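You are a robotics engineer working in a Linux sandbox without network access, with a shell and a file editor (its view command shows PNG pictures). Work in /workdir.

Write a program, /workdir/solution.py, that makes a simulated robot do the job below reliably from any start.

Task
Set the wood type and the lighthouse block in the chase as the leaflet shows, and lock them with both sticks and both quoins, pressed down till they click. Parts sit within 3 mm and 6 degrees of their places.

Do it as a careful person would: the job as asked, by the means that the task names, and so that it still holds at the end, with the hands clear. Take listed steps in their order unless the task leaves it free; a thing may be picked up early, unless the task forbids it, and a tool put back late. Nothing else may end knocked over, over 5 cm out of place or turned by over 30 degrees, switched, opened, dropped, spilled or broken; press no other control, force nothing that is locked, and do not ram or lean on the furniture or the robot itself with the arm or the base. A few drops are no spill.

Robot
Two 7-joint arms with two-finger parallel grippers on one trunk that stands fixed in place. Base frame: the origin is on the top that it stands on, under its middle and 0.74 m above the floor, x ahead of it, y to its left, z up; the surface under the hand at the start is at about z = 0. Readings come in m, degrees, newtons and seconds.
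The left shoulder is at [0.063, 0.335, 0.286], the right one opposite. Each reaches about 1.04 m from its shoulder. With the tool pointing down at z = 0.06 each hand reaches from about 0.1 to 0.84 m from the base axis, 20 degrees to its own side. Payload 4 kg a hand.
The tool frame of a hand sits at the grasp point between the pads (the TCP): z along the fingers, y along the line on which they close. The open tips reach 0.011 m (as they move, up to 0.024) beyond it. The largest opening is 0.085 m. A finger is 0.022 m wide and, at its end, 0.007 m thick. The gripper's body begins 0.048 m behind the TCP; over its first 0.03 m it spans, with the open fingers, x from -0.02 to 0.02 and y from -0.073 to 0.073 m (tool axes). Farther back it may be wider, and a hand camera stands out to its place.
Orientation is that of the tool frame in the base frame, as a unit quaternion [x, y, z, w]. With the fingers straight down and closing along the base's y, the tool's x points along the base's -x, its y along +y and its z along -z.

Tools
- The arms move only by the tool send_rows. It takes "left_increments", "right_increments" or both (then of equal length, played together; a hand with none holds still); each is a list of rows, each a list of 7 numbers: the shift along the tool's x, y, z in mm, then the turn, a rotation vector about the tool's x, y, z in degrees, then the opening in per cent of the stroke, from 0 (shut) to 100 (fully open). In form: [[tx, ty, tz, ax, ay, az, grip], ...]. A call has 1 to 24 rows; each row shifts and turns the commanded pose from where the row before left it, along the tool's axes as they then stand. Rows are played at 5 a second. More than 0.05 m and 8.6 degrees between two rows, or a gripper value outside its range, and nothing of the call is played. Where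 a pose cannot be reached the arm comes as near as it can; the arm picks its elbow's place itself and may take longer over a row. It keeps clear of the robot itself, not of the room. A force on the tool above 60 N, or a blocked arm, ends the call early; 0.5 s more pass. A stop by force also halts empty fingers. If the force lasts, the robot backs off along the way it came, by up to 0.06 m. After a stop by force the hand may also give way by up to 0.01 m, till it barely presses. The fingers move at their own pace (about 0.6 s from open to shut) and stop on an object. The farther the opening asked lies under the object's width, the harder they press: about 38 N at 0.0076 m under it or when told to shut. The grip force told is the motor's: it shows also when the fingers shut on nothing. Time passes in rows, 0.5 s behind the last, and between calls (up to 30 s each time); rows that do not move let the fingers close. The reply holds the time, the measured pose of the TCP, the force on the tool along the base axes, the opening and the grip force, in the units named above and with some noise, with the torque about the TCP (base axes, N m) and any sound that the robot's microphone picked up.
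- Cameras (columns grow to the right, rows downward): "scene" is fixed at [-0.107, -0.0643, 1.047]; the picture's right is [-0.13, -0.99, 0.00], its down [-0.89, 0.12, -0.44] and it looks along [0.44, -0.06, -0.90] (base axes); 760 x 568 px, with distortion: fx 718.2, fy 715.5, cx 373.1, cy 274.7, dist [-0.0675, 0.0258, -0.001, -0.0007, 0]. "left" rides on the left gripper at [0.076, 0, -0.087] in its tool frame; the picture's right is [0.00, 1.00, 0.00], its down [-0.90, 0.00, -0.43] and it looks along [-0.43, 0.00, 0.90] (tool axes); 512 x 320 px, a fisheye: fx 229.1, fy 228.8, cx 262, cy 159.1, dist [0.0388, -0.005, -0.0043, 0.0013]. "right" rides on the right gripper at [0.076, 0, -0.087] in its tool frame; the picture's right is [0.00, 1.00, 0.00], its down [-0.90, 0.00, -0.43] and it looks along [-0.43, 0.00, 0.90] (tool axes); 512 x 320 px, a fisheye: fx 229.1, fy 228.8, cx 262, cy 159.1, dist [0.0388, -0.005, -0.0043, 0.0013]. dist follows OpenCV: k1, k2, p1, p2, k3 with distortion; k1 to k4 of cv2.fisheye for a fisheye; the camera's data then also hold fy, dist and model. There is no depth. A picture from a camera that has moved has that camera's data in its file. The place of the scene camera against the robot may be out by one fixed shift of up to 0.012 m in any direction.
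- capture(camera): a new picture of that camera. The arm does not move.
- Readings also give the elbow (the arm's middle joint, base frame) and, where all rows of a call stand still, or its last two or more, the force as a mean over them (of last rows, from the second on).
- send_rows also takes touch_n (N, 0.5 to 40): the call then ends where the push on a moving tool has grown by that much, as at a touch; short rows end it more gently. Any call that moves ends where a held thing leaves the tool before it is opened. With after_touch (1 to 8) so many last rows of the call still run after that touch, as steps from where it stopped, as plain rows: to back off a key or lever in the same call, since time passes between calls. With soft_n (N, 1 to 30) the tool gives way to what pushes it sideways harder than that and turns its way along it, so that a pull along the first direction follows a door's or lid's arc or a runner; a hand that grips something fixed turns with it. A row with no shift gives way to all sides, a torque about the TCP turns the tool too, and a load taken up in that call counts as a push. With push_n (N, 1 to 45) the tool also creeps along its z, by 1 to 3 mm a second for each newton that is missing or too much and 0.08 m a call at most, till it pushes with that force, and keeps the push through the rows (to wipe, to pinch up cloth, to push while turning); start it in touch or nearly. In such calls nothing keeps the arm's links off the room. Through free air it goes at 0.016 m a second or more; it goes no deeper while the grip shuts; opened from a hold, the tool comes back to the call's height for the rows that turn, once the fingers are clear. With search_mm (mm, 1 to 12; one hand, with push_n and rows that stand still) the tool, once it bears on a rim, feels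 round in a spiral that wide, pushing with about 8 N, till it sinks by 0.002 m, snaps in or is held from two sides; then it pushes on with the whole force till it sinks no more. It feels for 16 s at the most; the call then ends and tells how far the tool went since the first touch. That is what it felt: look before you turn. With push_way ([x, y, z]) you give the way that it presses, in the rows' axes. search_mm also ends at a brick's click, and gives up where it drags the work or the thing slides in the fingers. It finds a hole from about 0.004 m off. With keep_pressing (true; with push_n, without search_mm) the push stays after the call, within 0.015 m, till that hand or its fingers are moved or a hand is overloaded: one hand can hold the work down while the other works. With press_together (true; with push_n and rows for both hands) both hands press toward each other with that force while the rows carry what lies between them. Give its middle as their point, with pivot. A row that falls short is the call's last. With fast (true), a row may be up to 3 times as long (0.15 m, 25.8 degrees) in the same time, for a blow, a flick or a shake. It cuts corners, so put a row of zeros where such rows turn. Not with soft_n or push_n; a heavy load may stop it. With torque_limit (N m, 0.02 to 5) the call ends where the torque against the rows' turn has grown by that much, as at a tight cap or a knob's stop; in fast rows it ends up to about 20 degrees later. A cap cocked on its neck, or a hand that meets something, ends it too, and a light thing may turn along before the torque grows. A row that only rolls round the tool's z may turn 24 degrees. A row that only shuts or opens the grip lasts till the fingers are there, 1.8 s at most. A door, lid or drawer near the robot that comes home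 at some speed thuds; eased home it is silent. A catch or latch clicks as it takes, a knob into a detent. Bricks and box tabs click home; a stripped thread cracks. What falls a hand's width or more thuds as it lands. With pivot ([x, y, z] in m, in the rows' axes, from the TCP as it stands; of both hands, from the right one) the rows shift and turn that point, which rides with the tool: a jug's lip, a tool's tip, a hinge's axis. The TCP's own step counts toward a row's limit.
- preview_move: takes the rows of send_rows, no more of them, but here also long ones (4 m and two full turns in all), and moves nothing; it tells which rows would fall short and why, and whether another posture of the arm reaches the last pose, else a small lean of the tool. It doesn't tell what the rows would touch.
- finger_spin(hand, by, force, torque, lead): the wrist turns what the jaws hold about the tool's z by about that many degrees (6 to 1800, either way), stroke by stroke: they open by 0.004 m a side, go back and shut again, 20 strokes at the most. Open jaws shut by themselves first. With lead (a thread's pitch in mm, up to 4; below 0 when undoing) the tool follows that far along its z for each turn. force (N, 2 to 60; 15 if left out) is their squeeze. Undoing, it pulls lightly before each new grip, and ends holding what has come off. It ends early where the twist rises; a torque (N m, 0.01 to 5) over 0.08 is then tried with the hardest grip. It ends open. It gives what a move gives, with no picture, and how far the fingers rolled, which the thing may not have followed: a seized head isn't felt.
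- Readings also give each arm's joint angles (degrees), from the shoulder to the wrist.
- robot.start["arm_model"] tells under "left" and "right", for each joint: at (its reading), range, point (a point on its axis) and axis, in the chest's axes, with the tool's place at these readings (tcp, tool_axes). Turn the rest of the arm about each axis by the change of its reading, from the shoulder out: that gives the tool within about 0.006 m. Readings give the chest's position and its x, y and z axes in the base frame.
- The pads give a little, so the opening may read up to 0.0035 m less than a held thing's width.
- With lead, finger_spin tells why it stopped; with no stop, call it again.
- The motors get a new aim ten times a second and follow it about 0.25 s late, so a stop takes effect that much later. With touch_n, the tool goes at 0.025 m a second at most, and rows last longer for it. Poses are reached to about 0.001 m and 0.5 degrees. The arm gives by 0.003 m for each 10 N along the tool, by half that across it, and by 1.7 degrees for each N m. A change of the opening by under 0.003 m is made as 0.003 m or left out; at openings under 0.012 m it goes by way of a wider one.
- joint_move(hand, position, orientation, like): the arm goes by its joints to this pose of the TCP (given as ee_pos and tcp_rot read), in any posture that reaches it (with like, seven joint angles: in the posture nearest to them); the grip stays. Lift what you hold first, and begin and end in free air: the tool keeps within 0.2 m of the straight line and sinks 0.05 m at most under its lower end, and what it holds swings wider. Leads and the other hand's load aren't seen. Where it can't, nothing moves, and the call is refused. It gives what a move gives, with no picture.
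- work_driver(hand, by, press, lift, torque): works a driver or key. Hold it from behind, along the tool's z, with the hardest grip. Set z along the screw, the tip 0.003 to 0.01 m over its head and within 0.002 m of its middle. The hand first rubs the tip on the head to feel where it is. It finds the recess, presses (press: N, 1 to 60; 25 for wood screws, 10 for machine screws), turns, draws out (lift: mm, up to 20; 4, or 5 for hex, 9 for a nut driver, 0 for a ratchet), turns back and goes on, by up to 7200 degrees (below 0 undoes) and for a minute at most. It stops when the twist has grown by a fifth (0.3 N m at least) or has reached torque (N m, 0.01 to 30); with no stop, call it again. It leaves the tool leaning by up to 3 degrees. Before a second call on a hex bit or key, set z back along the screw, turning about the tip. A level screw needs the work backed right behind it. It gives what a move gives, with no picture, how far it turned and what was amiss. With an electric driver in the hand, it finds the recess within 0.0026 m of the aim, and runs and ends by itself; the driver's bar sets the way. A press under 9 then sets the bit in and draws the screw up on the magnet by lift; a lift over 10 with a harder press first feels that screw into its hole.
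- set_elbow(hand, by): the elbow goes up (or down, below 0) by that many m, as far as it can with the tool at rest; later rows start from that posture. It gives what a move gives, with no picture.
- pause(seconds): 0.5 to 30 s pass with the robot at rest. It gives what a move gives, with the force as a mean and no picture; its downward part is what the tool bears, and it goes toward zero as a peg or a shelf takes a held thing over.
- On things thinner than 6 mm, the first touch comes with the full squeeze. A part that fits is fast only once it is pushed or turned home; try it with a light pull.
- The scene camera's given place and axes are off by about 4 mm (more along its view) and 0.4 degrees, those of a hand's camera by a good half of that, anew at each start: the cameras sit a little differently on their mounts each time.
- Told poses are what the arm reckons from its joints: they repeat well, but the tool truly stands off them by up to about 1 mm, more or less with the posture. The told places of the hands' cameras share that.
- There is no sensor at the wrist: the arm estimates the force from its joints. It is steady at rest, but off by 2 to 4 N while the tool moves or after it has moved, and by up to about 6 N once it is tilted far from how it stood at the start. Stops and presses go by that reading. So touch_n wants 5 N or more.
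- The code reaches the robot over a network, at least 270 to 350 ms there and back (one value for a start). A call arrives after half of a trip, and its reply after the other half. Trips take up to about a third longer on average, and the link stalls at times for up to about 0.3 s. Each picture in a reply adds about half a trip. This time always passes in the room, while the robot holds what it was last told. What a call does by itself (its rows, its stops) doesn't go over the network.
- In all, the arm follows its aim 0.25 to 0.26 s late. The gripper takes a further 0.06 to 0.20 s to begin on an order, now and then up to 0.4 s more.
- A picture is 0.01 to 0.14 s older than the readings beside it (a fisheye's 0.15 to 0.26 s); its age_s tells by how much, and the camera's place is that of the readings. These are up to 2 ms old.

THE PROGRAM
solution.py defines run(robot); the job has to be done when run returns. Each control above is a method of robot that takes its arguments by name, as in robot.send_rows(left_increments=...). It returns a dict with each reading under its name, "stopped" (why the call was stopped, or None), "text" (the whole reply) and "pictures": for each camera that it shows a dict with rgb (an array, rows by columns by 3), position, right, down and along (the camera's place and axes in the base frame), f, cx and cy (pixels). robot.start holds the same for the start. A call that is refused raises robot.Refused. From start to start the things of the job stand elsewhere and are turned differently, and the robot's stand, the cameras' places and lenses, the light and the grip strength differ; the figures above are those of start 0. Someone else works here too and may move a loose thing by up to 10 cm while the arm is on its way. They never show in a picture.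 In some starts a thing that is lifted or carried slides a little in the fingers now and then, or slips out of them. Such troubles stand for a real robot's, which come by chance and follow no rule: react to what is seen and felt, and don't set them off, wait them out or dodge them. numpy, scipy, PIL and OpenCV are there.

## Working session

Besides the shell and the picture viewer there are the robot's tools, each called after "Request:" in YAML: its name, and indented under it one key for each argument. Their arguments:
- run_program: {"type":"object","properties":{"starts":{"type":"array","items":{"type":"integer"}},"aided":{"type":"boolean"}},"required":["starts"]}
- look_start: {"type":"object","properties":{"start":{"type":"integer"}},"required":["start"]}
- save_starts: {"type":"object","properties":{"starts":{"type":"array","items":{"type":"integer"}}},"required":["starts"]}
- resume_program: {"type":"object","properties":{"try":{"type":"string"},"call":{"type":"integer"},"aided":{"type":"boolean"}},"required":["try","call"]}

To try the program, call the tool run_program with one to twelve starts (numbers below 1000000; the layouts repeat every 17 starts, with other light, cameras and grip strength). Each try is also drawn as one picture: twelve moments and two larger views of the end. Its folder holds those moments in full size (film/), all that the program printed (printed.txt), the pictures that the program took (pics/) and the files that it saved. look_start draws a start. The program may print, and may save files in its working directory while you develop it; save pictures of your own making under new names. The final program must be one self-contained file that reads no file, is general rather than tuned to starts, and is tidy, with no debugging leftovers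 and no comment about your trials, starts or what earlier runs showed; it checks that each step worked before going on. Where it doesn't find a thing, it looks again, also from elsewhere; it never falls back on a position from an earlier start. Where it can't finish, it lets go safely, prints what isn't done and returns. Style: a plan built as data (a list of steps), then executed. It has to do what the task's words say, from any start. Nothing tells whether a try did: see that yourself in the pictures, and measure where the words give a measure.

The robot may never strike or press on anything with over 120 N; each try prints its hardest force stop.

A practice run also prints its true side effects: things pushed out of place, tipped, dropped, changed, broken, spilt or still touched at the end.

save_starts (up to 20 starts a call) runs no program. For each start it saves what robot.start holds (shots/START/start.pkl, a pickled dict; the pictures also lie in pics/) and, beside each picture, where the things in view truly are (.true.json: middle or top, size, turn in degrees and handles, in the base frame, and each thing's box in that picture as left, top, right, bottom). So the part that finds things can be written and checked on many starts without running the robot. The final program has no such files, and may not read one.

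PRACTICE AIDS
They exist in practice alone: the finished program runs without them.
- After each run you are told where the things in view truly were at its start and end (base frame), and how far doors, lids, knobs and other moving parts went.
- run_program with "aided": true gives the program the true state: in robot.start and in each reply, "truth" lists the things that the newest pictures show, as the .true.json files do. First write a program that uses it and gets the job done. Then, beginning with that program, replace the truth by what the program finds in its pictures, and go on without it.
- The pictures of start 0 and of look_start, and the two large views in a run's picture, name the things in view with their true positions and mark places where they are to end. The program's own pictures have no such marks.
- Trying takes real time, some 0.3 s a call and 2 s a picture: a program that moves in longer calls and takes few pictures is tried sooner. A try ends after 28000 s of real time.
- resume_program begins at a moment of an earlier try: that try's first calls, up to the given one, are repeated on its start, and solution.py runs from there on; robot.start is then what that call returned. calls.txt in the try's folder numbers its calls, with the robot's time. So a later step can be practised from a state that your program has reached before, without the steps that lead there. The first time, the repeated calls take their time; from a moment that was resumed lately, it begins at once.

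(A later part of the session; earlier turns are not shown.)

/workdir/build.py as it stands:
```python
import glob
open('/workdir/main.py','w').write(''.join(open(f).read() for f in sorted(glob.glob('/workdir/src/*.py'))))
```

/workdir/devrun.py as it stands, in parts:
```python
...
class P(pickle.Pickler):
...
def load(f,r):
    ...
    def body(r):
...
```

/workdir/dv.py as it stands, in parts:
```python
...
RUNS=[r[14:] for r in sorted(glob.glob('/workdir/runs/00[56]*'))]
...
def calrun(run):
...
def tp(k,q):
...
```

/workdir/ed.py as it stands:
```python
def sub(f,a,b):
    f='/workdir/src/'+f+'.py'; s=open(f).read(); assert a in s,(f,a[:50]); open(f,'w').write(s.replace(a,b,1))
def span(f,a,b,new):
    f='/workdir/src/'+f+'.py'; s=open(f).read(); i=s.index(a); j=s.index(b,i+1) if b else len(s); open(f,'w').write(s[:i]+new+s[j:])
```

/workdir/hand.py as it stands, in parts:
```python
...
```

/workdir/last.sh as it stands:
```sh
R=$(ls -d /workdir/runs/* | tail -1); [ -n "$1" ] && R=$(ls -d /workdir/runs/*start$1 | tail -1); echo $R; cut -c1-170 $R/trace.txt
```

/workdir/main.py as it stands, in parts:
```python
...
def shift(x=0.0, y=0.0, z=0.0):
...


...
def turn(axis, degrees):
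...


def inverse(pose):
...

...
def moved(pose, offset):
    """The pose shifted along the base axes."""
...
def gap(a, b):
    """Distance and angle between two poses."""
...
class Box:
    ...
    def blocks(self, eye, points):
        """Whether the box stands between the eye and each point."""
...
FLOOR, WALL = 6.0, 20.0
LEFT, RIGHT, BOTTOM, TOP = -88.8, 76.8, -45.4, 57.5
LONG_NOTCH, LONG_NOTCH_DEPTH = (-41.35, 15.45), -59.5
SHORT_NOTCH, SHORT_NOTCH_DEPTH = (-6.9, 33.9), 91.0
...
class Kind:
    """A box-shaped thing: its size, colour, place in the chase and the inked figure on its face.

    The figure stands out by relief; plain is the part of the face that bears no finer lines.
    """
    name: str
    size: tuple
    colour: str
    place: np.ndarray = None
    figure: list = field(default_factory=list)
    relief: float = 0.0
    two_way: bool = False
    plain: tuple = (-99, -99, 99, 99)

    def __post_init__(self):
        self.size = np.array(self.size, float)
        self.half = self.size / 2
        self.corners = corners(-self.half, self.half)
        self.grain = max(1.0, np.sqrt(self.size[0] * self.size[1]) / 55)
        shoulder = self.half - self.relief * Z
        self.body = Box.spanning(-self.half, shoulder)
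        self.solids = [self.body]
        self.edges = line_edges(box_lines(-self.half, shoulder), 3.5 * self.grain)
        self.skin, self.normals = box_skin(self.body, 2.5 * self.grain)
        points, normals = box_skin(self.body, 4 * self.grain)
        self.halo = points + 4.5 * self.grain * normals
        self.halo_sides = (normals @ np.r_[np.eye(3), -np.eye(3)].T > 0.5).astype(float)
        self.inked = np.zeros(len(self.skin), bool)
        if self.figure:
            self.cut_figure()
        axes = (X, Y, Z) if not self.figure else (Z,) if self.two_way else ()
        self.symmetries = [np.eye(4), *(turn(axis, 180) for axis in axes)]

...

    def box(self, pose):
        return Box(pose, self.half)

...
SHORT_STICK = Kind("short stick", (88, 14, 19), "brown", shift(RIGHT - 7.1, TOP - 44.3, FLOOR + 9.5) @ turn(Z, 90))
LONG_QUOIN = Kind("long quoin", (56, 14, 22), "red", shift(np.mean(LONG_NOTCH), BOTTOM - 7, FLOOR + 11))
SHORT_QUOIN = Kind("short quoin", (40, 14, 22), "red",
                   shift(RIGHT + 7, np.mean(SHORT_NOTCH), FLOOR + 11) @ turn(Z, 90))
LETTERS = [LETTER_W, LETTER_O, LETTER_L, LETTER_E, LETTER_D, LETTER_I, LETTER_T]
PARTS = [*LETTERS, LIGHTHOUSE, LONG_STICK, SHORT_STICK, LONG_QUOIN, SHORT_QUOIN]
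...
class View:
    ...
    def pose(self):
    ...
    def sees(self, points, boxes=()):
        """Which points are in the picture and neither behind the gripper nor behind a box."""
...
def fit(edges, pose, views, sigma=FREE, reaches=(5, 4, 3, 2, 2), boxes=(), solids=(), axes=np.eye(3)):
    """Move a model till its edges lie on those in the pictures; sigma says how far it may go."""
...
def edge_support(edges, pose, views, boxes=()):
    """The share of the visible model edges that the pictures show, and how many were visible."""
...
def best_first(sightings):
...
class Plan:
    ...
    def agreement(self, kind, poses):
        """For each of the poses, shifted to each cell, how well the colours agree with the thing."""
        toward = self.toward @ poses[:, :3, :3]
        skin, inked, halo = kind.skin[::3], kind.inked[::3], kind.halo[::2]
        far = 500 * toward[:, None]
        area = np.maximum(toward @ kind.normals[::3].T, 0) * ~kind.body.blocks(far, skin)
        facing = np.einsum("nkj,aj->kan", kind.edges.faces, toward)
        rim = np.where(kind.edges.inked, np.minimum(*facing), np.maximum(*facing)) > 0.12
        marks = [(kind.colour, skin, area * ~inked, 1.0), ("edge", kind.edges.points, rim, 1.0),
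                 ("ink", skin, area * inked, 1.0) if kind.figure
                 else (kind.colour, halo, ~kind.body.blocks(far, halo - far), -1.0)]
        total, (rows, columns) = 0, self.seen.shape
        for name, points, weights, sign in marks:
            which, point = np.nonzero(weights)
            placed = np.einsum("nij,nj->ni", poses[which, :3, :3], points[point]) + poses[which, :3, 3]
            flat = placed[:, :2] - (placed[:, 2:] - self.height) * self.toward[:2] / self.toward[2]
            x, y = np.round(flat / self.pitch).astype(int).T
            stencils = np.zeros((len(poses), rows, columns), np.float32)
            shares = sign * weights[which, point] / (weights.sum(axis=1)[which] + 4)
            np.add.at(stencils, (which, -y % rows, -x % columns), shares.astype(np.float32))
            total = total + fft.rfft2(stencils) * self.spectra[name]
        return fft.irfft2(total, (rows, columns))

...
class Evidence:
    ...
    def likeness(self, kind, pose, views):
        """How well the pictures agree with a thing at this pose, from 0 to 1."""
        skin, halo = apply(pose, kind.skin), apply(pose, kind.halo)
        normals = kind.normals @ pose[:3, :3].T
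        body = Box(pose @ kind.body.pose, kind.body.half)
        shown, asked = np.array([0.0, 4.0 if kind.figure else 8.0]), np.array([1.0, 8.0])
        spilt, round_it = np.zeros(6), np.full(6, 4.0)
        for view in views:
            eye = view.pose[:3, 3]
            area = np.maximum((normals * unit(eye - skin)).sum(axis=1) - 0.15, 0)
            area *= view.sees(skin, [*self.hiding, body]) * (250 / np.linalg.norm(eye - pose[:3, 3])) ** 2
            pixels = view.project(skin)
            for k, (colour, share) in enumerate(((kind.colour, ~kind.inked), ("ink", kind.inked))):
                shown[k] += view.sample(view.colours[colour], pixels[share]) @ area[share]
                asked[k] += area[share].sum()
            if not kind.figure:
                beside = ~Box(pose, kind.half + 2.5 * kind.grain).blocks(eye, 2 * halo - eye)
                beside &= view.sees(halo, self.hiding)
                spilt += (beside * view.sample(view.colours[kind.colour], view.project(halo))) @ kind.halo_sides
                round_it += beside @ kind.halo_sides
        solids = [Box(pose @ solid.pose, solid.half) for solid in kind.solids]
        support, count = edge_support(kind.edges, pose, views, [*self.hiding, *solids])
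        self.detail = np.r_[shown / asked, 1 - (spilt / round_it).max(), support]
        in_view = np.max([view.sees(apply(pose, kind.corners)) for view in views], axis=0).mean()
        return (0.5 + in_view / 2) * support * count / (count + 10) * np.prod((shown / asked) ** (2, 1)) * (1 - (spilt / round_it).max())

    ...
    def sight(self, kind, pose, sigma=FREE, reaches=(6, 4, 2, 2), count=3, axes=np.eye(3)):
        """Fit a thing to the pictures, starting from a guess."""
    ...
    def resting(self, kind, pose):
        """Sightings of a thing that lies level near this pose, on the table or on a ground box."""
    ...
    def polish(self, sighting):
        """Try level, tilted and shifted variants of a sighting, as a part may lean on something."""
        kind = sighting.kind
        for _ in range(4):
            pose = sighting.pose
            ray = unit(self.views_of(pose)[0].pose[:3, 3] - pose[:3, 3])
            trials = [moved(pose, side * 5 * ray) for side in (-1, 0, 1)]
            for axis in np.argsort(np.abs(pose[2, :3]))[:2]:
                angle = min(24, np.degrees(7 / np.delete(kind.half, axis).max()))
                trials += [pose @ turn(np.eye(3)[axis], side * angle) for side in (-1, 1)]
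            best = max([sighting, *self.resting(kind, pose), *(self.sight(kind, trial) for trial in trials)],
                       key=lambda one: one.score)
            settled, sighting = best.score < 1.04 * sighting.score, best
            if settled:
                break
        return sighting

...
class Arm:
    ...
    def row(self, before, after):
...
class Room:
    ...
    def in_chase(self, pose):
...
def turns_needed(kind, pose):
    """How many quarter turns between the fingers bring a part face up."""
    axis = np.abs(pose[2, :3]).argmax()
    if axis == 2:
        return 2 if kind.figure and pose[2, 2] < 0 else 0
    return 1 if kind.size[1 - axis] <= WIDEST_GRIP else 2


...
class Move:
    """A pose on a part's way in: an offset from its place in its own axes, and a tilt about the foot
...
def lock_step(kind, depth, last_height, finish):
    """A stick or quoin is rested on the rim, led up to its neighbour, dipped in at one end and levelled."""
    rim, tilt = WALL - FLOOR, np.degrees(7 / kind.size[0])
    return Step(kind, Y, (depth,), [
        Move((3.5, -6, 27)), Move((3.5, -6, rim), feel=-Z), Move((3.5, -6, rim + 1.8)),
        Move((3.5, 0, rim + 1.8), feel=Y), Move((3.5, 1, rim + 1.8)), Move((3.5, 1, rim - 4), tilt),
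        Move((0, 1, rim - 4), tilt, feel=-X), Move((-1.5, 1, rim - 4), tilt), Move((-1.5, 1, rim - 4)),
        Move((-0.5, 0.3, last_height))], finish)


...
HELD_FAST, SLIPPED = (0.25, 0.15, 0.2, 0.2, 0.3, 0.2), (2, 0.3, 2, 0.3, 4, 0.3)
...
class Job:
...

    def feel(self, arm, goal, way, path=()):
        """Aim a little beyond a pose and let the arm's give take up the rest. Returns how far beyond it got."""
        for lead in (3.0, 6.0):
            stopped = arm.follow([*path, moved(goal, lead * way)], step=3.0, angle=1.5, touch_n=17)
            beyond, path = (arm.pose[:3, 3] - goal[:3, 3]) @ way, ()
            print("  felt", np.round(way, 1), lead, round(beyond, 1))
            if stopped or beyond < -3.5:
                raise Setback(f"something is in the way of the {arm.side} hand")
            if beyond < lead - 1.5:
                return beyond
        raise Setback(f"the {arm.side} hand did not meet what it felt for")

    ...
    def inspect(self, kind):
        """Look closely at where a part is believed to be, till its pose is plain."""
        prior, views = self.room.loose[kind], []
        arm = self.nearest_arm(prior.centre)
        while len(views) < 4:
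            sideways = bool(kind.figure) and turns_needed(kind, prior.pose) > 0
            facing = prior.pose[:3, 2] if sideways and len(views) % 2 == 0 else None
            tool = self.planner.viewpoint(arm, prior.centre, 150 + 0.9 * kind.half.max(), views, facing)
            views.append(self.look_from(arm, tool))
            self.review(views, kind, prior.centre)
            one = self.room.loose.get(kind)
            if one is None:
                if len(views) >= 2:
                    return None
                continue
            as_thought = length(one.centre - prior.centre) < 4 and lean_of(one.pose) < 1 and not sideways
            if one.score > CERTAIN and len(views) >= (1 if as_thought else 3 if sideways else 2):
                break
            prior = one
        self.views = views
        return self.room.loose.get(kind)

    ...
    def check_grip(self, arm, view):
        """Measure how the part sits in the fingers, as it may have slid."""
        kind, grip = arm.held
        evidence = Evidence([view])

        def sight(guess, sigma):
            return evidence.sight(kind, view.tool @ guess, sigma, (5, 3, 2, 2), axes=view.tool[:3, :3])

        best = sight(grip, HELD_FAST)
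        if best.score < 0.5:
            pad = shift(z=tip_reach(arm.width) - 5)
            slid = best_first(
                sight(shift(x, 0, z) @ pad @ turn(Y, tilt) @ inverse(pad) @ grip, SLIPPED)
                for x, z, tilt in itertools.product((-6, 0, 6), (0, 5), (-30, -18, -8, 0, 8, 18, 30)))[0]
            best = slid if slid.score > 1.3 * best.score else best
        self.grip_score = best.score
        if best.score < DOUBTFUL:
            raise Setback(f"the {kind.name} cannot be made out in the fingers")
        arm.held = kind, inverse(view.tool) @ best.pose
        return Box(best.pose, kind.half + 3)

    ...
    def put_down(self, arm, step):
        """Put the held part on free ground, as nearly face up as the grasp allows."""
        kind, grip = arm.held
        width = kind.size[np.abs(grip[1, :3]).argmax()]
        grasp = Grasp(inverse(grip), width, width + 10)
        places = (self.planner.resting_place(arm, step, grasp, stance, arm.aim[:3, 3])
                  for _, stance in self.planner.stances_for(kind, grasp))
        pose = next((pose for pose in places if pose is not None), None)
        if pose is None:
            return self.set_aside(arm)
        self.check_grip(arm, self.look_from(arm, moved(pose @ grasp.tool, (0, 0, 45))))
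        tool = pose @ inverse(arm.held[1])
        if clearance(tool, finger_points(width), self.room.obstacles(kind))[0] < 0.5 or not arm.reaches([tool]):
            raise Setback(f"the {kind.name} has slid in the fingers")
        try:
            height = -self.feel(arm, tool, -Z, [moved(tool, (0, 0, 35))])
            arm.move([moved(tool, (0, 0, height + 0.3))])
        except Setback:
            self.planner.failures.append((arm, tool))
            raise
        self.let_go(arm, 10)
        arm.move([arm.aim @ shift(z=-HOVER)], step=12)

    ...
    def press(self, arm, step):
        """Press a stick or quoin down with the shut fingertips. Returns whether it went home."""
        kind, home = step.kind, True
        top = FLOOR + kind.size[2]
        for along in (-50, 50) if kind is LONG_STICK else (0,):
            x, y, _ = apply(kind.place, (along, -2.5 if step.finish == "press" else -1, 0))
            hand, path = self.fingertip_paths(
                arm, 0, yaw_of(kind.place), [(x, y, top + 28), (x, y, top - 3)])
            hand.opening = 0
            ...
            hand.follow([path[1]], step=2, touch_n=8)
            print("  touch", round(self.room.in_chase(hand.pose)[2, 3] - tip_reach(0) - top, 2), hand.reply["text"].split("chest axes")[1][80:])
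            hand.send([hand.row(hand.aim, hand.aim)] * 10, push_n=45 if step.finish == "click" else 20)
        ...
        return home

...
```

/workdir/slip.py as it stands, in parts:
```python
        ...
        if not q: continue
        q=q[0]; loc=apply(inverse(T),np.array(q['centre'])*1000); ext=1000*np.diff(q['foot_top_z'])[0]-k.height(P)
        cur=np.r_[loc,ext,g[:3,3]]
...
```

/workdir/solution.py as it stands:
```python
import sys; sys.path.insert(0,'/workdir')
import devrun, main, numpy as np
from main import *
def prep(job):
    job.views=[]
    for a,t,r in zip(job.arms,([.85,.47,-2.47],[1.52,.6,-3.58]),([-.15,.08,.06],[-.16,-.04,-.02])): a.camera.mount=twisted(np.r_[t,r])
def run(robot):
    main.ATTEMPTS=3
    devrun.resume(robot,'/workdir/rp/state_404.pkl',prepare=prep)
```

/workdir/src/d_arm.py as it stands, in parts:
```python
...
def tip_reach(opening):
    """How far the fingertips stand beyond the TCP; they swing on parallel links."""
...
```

View /workdir/v/a.png

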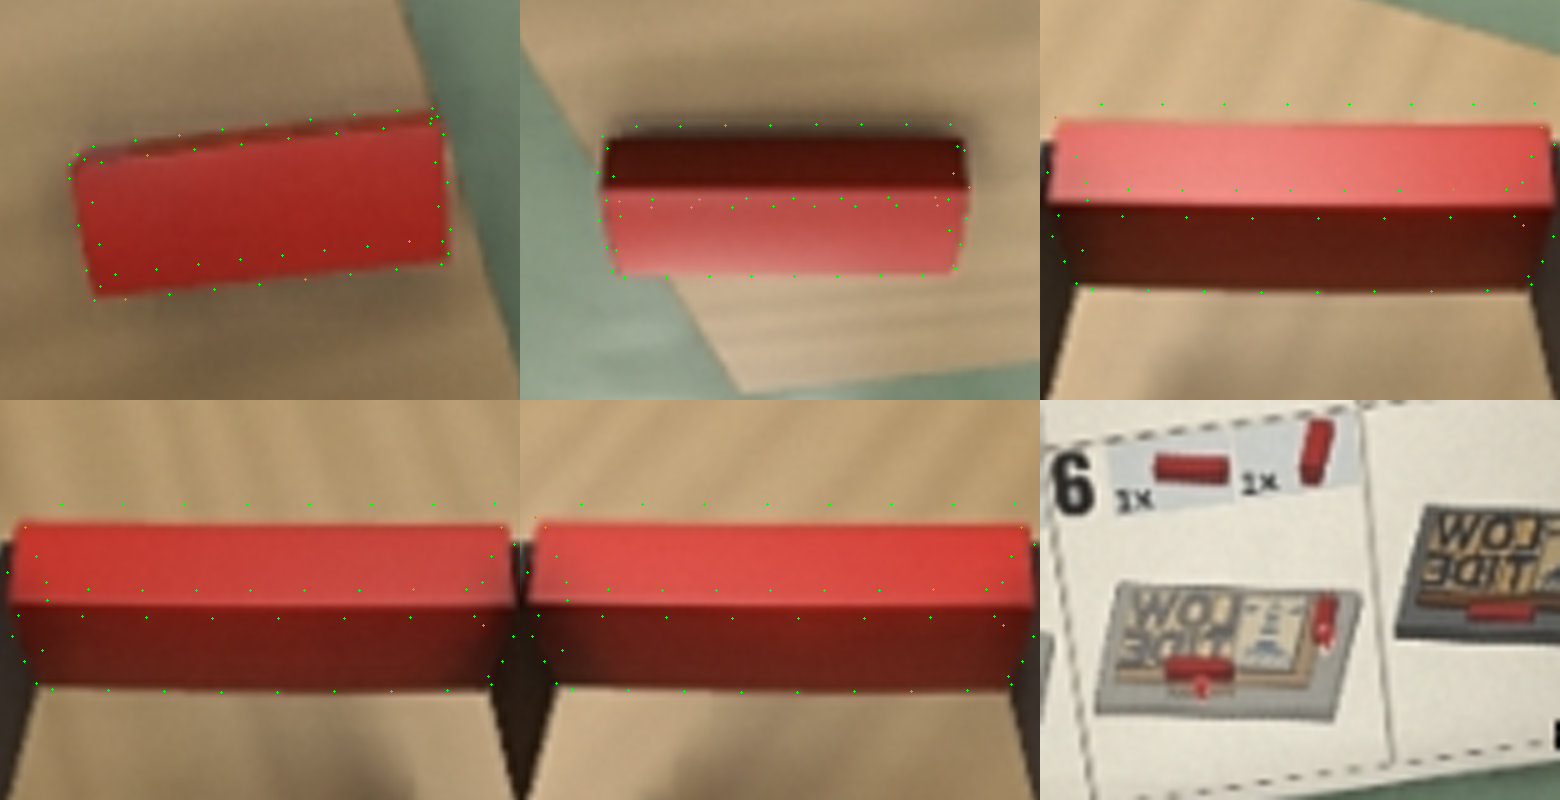

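```bash
cd /workdir
python - <<'E'
from ed import *
sub('b_parts','''    The figure stands out by relief; plain is the part of the face that bears no finer lines.
''','''    The figure stands out by relief; plain is the part of the face that bears no finer lines.
    A wedge is thinner at its foot by twice the taper.
''')
sub('b_parts','''    plain: tuple = (-99, -99, 99, 99)
''','''    plain: tuple = (-99, -99, 99, 99)
    taper: float = 0.0
''')
sub('b_parts','''        axes = (X, Y, Z) if not self.figure else (Z,) if self.two_way else ()
''','''        if self.taper:
            self.cut_wedge()
        self.has_face = bool(self.figure or self.taper)
        axes = (X, Y, Z) if not self.has_face else (Z,) if self.two_way else ()
''')
sub('b_parts','''    def box(self, pose):''','''    def cut_wedge(self):
        for points in (self.edges.points, self.skin, self.halo):
            points[:, 1] *= 1 - self.taper / self.half[1] * (self.half[2] - points[:, 2]) / self.size[2]
        for normals in (self.edges.faces, self.normals):
            normals[..., 2] -= np.abs(normals[..., 1]) * self.taper / self.size[2]
        self.solids = [Box(np.eye(4), self.half - self.taper * Y)]

    def box(self, pose):''')
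sub('c_w_find','body = Box(pose @ kind.body.pose, kind.body.half)','solids = [Box(pose @ solid.pose, solid.half) for solid in kind.solids]')
sub('c_w_find','view.sees(skin, [*self.hiding, body])','view.sees(skin, [*self.hiding, *solids])')
sub('c_w_find','''        solids = [Box(pose @ solid.pose, solid.half) for solid in kind.solids]
        support, count''','''        support, count''')
sub('c_w_find','* ~kind.body.blocks(far, skin)','* ~kind.solids[0].blocks(far, skin)')
E
python build.py; cat > t6.py <<'E'
from dv import *
res={}
for run in RUNS:
    V,t,cams,ch=calrun(run)
    for k0 in (LONG_QUOIN,SHORT_QUOIN):
        vs=[v for v in V if v.tag==k0.name and k0.name in v.truth]
        if not vs: continue
        q=vs[-1].truth[k0.name]
        if q['tilt']!=90 : print(run,k0.name,'tilt',q['tilt'],q['foot_top_z']); 
        T=tp(k0,q); row=[]
        for side in (90,-90):
            for taper in (0,1,1.5,2,2.5,3):
                k=Kind('q',k0.size,'red',taper=taper); P=fit(k.edges,T@turn(X,side),vs,(6,6,.3,.1,.1,10),(5,3,2,2),[],k.solids)
                row.append(edge_support(k.edges,P,vs,[Box(P@s.pose,s.half) for s in k.solids])[0])
        print(run,k0.name[:2],len(vs),np.round(row[:6],2),np.round(row[6:],2))
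E
python t6.py
```

```text
005_start0 lo 2 [0.78 0.84 0.86 0.86 0.83 0.8 ] [0.78 0.79 0.76 0.72 0.69 0.66]
005_start0 sh 2 [0.66 0.64 0.58 0.55 0.55 0.55] [0.66 0.73 0.77 0.78 0.78 0.77]
005_start7 lo 2 [0.77 0.86 0.89 0.9  0.9  0.9 ] [0.77 0.75 0.69 0.67 0.67 0.68]
005_start7 sh 2 [0.75 0.72 0.69 0.66 0.64 0.62] [0.75 0.74 0.72 0.67 0.64 0.59]
006_start18 lo 2 [0.68 0.73 0.74 0.75 0.76 0.75] [0.68 0.7  0.71 0.71 0.71 0.71]
006_start18 sh 2 [0.63 0.57 0.54 0.51 0.49 0.49] [0.63 0.66 0.69 0.7  0.69 0.69]
006_start20 lo 2 [0.71 0.82 0.84 0.85 0.83 0.83] [0.71 0.71 0.68 0.62 0.62 0.61]
006_start20 short quoin tilt 80 [-0.001, 0.028]
006_start20 sh 2 [0.16 0.17 0.16 0.16 0.17 0.17] [0.16 0.16 0.15 0.14 0.16 0.16]
006_start21 lo 2 [0.8  0.89 0.92 0.92 0.88 0.82] [0.8  0.78 0.77 0.76 0.72 0.67]
006_start21 sh 2 [0.73 0.72 0.72 0.72 0.71 0.7 ] [0.73 0.78 0.79 0.79 0.78 0.77]
006_start26 lo 2 [0.63 0.71 0.74 0.75 0.73 0.73] [0.63 0.58 0.58 0.58 0.57 0.57]
006_start26 sh 2 [0.65 0.64 0.62 0.57 0.52 0.48] [0.65 0.7  0.71 0.72 0.71 0.7 ]
006_start29 lo 2 [0.75 0.75 0.75 0.73 0.72 0.7 ] [0.75 0.74 0.73 0.71 0.69 0.66]
006_start29 sh 2 [0.53 0.48 0.47 0.46 0.46 0.48] [0.53 0.57 0.59 0.6  0.6  0.6 ]
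006_start32 lo 2 [0.64 0.66 0.68 0.67 0.67 0.67] [0.64 0.64 0.64 0.62 0.61 0.6 ]
006_start32 sh 2 [0.23 0.25 0.18 0.2  0.2  0.2 ] [0.23 0.24 0.24 0.18 0.17 0.17]
006_start33 lo 2 [0.66 0.68 0.68 0.67 0.65 0.62] [0.66 0.65 0.63 0.62 0.61 0.59]
006_start33 sh 2 [0.63 0.61 0.6  0.6  0.59 0.58] [0.63 0.7  0.72 0.73 0.73 0.7 ]
```

```bash
cd /workdir && python - <<'E'
from ed import *
span('b_parts','LONG_QUOIN = ','LETTERS = ','''LONG_QUOIN = Kind("long quoin", (56, 14, 22), "red", shift(np.mean(LONG_NOTCH), BOTTOM - 7, FLOOR + 11),
                  two_way=True, taper=2.0)
SHORT_QUOIN = Kind("short quoin", (40, 14, 22), "red", shift(RIGHT + 7, np.mean(SHORT_NOTCH), FLOOR + 11) @ turn(Z, 90),
                   two_way=True, taper=2.0)
''')
sub('f_plan','2 if kind.figure and pose[2, 2] < 0','2 if kind.has_face and pose[2, 2] < 0')
sub('c_w_find','''            best = max([sighting, *self.resting(kind, pose), *(self.sight(kind, trial) for trial in trials)],
                       key=lambda one: one.score)
''','''            tries = [sighting, *self.resting(kind, pose)]
            if kind.taper:
                trials.append(pose @ turn(X, 180))
                tries += self.resting(kind, trials[-1])
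            best = best_first(tries + [self.sight(kind, trial) for trial in trials])[0]
''')
sub('h_job','sideways = bool(kind.figure) and','sideways = kind.has_face and')
sub('h_job','else 3 if sideways else 2)','else 3 if sideways and kind.figure else 2)')
sub('h_job','def feel(self, arm, goal, way, path=()):','def feel(self, arm, goal, way, path=(), leads=(3.0, 6.0)):')
sub('h_job','for lead in (3.0, 6.0):','for lead in leads:')
sub('h_job','[moved(tool, (0, 0, 35))])','[moved(tool, (0, 0, 35))], (3.0, 6.5, 10.0, 14.0))')
span('h_job','            slid = best_first(','        self.grip_score','''            tries = [sight(shift(x, 0, z) @ pad @ turn(Y, tilt) @ inverse(pad) @ grip, SLIPPED)
                     for x, z, tilt in itertools.product((-6, 0, 6), (0, 5), (-30, -18, -8, 0, 8, 18, 30))]
            slid = max(tries, key=lambda one: one.score * (1 - np.dot(gap(one.pose, best.pose), (0.015, 0.004))))
            best = slid if slid.score > 1.3 * best.score else best
''')
span('g_steps','''        Move((3.5, -6, 27))''','''        Move((0, 1, rim - 4), tilt, feel''','''        Move((5, -6, 27)), Move((5, -6, rim), feel=-Z), Move((5, -6, rim + 1.8)),
        Move((5, 0, rim + 1.8), feel=Y), Move((5, 1, rim + 1.8)), Move((5, 1, rim - 4), tilt),
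''')
sub('h_job','''            print("  touch", round(self.room.in_chase(hand.pose)[2, 3] - tip_reach(0) - top, 2), hand.reply["text"].split("chest axes")[1][80:])''','''            print("  touch", round(self.room.in_chase(hand.pose)[2, 3] - tip_reach(0) - top, 2))''')
E
python build.py; sed -i "s#/workdir/rp/state_404.pkl',prepare=prep#/workdir/runs/010_start0/state_457.pkl'#" solution.py; head -3 runs/010_start0/calls.txt; tail -1 runs/010_start0/calls.txt
```

```text
1 3.5 s send_rows
2 7.6 s joint_move
3 9.2 s send_rows
492 1226.1 s send_rows
```

Request:
resume_program:
  try: "010_start0"
  call: 457
  aided: true

```text
start 0: the program ran to its end; ended at 1272 s after 52 calls; force stops 0; side effects: none; picture: runs/011_start0/film.png
truly, at the start (base frame, m): iron chase middle [0.345, -0.117, 0.01], turned -105.0 degrees; letter w block middle [0.284, 0.27, 0.021], turned -59.0 degrees; letter o block middle [0.388, 0.138, 0.021], turned -91.0 degrees; letter l block middle [0.443, 0.176, 0.021], turned 26.0 degrees; letter e block middle [0.471, 0.269, 0.012], turned 67.0 degrees; letter d block middle [0.35, 0.288, 0.021], turned 153.0 degrees; letter i block middle [0.206, 0.164, 0.021], turned -169.0 degrees; letter t block middle [0.258, 0.127, 0.021], turned -75.0 degrees; lighthouse block middle [0.4, -0.338, 0.021], turned 90.0 degrees; short stick middle [0.417, -0.507, 0.019], turned 118.0 degrees; long stick middle [0.286, -0.496, 0.019], turned -38.0 degrees; short quoin middle [0.43, -0.416, 0.016], turned -101.0 degrees; long quoin middle [0.297, -0.321, 0.016], turned -104.0 degrees; forme leaflet middle [0.588, -0.147, 0.133], turned -89.0 degrees; furniture board middle [0.34, -0.4, 0.005], turned -90.0 degrees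; type board middle [0.322, 0.185, 0.005], turned -85.0 degrees
truly, at the end (base frame, m): iron chase middle [0.345, -0.117, 0.01], turned -105.0 degrees; letter w block middle [0.397, -0.06, 0.018], turned -105.0 degrees; letter o block middle [0.387, -0.094, 0.018], turned 75.0 degrees; letter l block middle [0.38, -0.12, 0.018], turned -105.0 degrees; letter e block middle [0.356, -0.041, 0.018], turned -105.0 degrees; letter d block middle [0.349, -0.066, 0.018], turned -105.0 degrees; letter i block middle [0.344, -0.087, 0.018], turned 75.0 degrees; letter t block middle [0.338, -0.107, 0.018], turned -105.0 degrees; lighthouse block middle [0.349, -0.152, 0.018], turned -105.0 degrees; short stick middle [0.34, -0.186, 0.016], turned -16.0 degrees; long stick middle [0.309, -0.101, 0.016], turned 75.0 degrees; short quoin middle [0.43, -0.416, 0.016], turned -101.0 degrees; long quoin middle [0.325, -0.348, 0.037], turned -151.0 degrees; blue t-shirt middle [0.331, 0.438, 0.032], its own corners (two of the hem, then the upper outer ends) [[0.335, 0.359, 0.001], [0.327, 0.431, 0.001], [0.429, 0.487, 0.001], [0.254, 0.383, 0.001]], the middle of its top edge [0.353, 0.522, 0.005], 21% lying open; furniture board middle [0.34, -0.4, 0.005], turned -90.0 degrees; yellow cloth middle [0.327, -0.725, 0.021], its own corners [[0.269, -0.7, 0.001], [0.299, -0.81, 0.001], [0.358, -0.815, 0.001], [0.422, -0.613, 0.002]], 27% lying open
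long quoin: the right arm was stopped: stopped in row 9 (right hand): 
long quoin: the left arm was stopped: stopped in row 4 (left hand): th
long quoin: something is in the way of the right hand
calls 53 t 277 cpu 11
```

```bash
cd /workdir; bash last.sh; python - <<'E'
import pickle,glob
L=pickle.load(open(sorted(glob.glob('/workdir/runs/*'))[-1]+'/log.pkl','rb'))
for i,(n,k,r) in enumerate(L):
    if 'click' in r['text'] or 'sound' in r['text']: print(i+457,[l for l in r['text'].split('\n') if 'click' in l or 'sound' in l],[ (a,b) for a,b in r.items() if 'sound' in a or 'heard' in a])
E
```

```text
/workdir/runs/011_start0
457-462 inspect lq 0.62 [ 296. -322.   16.] lean 0 turns 1
462-467 pick right w 22.1/22.0 tz -0.97
467-468 put_down SETBACK
long quoin: the right arm was stopped: stopped in row 9 (right hand): the held thing left the tool; the commanded pose is now the measured one
470-474 inspect lq 0.70 [ 304. -325.   16.] lean 0 turns 1
474-482 pick left w 56.0/56.0 tz -0.86
482-483 set_aside SETBACK
482-483 put_down SETBACK
long quoin: the left arm was stopped: stopped in row 4 (left hand): the held thing left the tool; the commanded pose is now the measured one
485-492 inspect lq 0.68 [ 295. -330.   21.] lean 0 turns 2
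492-497 pick right w 14.1/14.0 tz -0.71
   grip 0.24 [ 5.7  0.  -0.7] [ 0.  10.2  0. ]
  felt [-0. -0. -1.] 3.0 -5.8
497-501 put_down SETBACK
long quoin: something is in the way of the right hand
457-503 do lq False t=258
503-507 set_aside 
```

```bash
cd /workdir && python lg.py 011 464 469 b; python lg.py 011 479 484 b; python lg.py 011 494 501 b; python slip.py 011 all; python - <<'E'
import pickle
L=pickle.load(open('/workdir/runs/011_start0/log.pkl','rb'))
for i in (466,467,468,469,481,482,483,484): 
    n,k,r=L[i-457]; h='left' if 'left_increments' in k else 'right'; print(i,r[h+'_finger_force'],r['t'],[list(q.values())[1:] for q in r['truth'] if q['name']=='long quoin'],[ (a,b) for a,b in r.items() if not a.startswith(('left','right','chest','t','pic','real','stop'))])
print([round(x,1) for x in L[468-457][1]['right_increments'][5]])
E
```

```text
464 capture
465 r 12 tip [ 296.7 -321.6   16.8]  y76 zx [ -3.7 -14.4] w36.0 F [0.8 0.9 1.0] touch=10 
466 r 1 tip [ 296.6 -321.9   16.0]  y76 zx [ -3.7 -14.4] w22.1 F [1.0 0.9 1.2]  
467 r 4 tip [ 296.3 -322.0   61.7] part [ 296.3 -322.1   61.7] y76 zx [ -3.6 -14.5] w22.1 F [ 0.5 -0.3 -0.8]  
468 r 15 tip [ 317.1 -337.1   60.7] part [ 317.0 -337.1   60.7] y22 zx [-13.1  -5.9] w0.0 F [ 1.5 -0.3 -1.2]  stopped in row 9 
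469 r 3 tip [ 317.1 -337.1   60.6] part [ 317.0 -337.1   60.6] y22 zx [-13.1  -5.9] w0.0 F [ 1.4 -0.1 -0.8]  
479 capture
480 l 12 tip [ 302.6 -324.3   18.3]  y133 zx [ 19.8 -20.9] w70.4 F [0.8 0.5 2.6] touch=10 
481 l 1 tip [ 303.9 -325.5   15.4]  y133 zx [ 19.6 -20.9] w56.0 F [0.8 0.6 2.5]  
482 l 4 tip [ 303.5 -324.8   60.2] part [ 303.3 -324.6   60.8] y133 zx [ 19.8 -20.9] w56.0 F [0.9 0.5 1.4]  
483 l 4 tip [ 298.2 -349.1   77.1] part [ 296.5 -347.4   81.5] y133 zx [ 19.5 -20.8] w0.0 F [2.0 0.5 1.3]  stopped in row 4 
484 l 3 tip [ 298.1 -349.0   77.2] part [ 296.5 -347.2   81.6] y133 zx [ 19.6 -20.7] w0.0 F [2.1 0.0 1.7]  
494 capture
495 r 12 tip [ 295.4 -328.8   21.8]  y42 zx [-30.5 -26.3] w28.0 F [-0.9  0.4 -1.9] touch=10 
496 r 1 tip [ 295.3 -328.8   21.5]  y42 zx [-30.5 -26.3] w14.1 F [-0.8  0.4 -1.8]  
497 r 4 tip [ 295.1 -328.7   65.9] part [ 295.0 -328.8   65.6] y42 zx [-30.6 -26.3] w14.1 F [-1.0  0.1 -2.8]  
498 r 24 tip [ 330.2 -339.3   81.9] part [ 330.0 -339.5   81.8] y-120 zx [-20.3 -35.3] w14.1 F [ 0.1 -0.4 -0.7]  
499 r 3 tip [ 330.1 -339.3   82.0] part [ 329.9 -339.5   81.9] y-120 zx [-20.4 -35.3] w14.1 F [ 0.2 -0.5 -0.8]  
500 capture
501 r 20 tip [ 332.1 -335.7   39.1] part [ 329.8 -339.7   42.8] y-120 zx [-16.7 -28.4] w14.1 F [0.2 0.1 0.2] touch=17 stopped in row 20
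467 long quoin true-believed [ 0.9 -0.5 -0.5] extent -0.0 tilt 90 tz -0.97 z85 F1
468 long quoin true-believed [  4.0 -16.6  45.0] extent -0.8 tilt 90 tz -0.97 z84 F2
469 long quoin true-believed [  4.0 -16.6  44.9] extent -0.8 tilt 90 tz -0.97 z84 F2
482 long quoin true-believed [ 0.5  0.2 -0.5] extent -0.2 tilt 90 tz -0.86 z77 F2
483 long quoin true-believed [43.2 11.3 46.1] extent 7.8 tilt 180 tz -0.87 z98 F2
484 long quoin true-believed [43.1 11.2 46.3] extent 7.7 tilt 180 tz -0.87 z98 F3
497 long quoin true-believed [0.3 0.1 0.5] extent 0.7 tilt 180 tz -0.71 z83 F3
498 long quoin true-believed [0.8 0.7 0.5] extent -0.1 tilt 90 tz -0.70 z99 F1
499 long quoin true-believed [0.7 0.6 0.5] extent -0.1 tilt 90 tz -0.70 z99 F1
501 long quoin true-believed [-4.6  0.3  1.5] extent 2.9 tilt 100 tz -0.82 z59 F0
502 long quoin true-believed [-4.6  0.3  1.5] extent 2.8 tilt 100 tz -0.82 z59 F0
503 long quoin true-believed [-4.8  0.1  2.3] extent 2.9 tilt 100 tz -0.82 z95 F2
504 long quoin true-believed [-4.7 -0.0  1.2] extent 3.0 tilt 100 tz -0.82 z99 F1
505 long quoin true-believed [-4.7  0.5  1.1] extent 2.9 tilt 100 tz -0.82 z59 F1
466 38.2 1152.2 [[[0.297, -0.321, 0.016], [0.056, 0.014, 0.022], -104.0, 90, [0.009, 0.023]]] []
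467 37.9 1153.8 [[[0.296, -0.321, 0.062], [0.056, 0.014, 0.022], -104.0, 90, [0.055, 0.069]]] []
468 30.8 1156.3 [[[0.304, -0.325, 0.016], [0.056, 0.014, 0.022], -137.0, 90, [0.009, 0.023]]] []
469 30.3 1157.7 [[[0.304, -0.325, 0.016], [0.056, 0.014, 0.022], -137.0, 90, [0.009, 0.023]]] []
481 37.9 1195.9 [[[0.304, -0.325, 0.016], [0.056, 0.014, 0.022], -137.0, 90, [0.009, 0.023]]] []
482 37.6 1197.5 [[[0.303, -0.324, 0.061], [0.056, 0.014, 0.022], -137.0, 90, [0.054, 0.068]]] []
483 8.3 1199.1 [[[0.295, -0.329, 0.02], [0.056, 0.014, 0.022], -139.0, 180, [0.009, 0.031]]] []
484 27.3 1200.5 [[[0.295, -0.329, 0.02], [0.056, 0.014, 0.022], -139.0, 180, [0.009, 0.031]]] []
[0.9, 4.1, -0.2, 1.9, -0.1, 7.4, 0.0]
```

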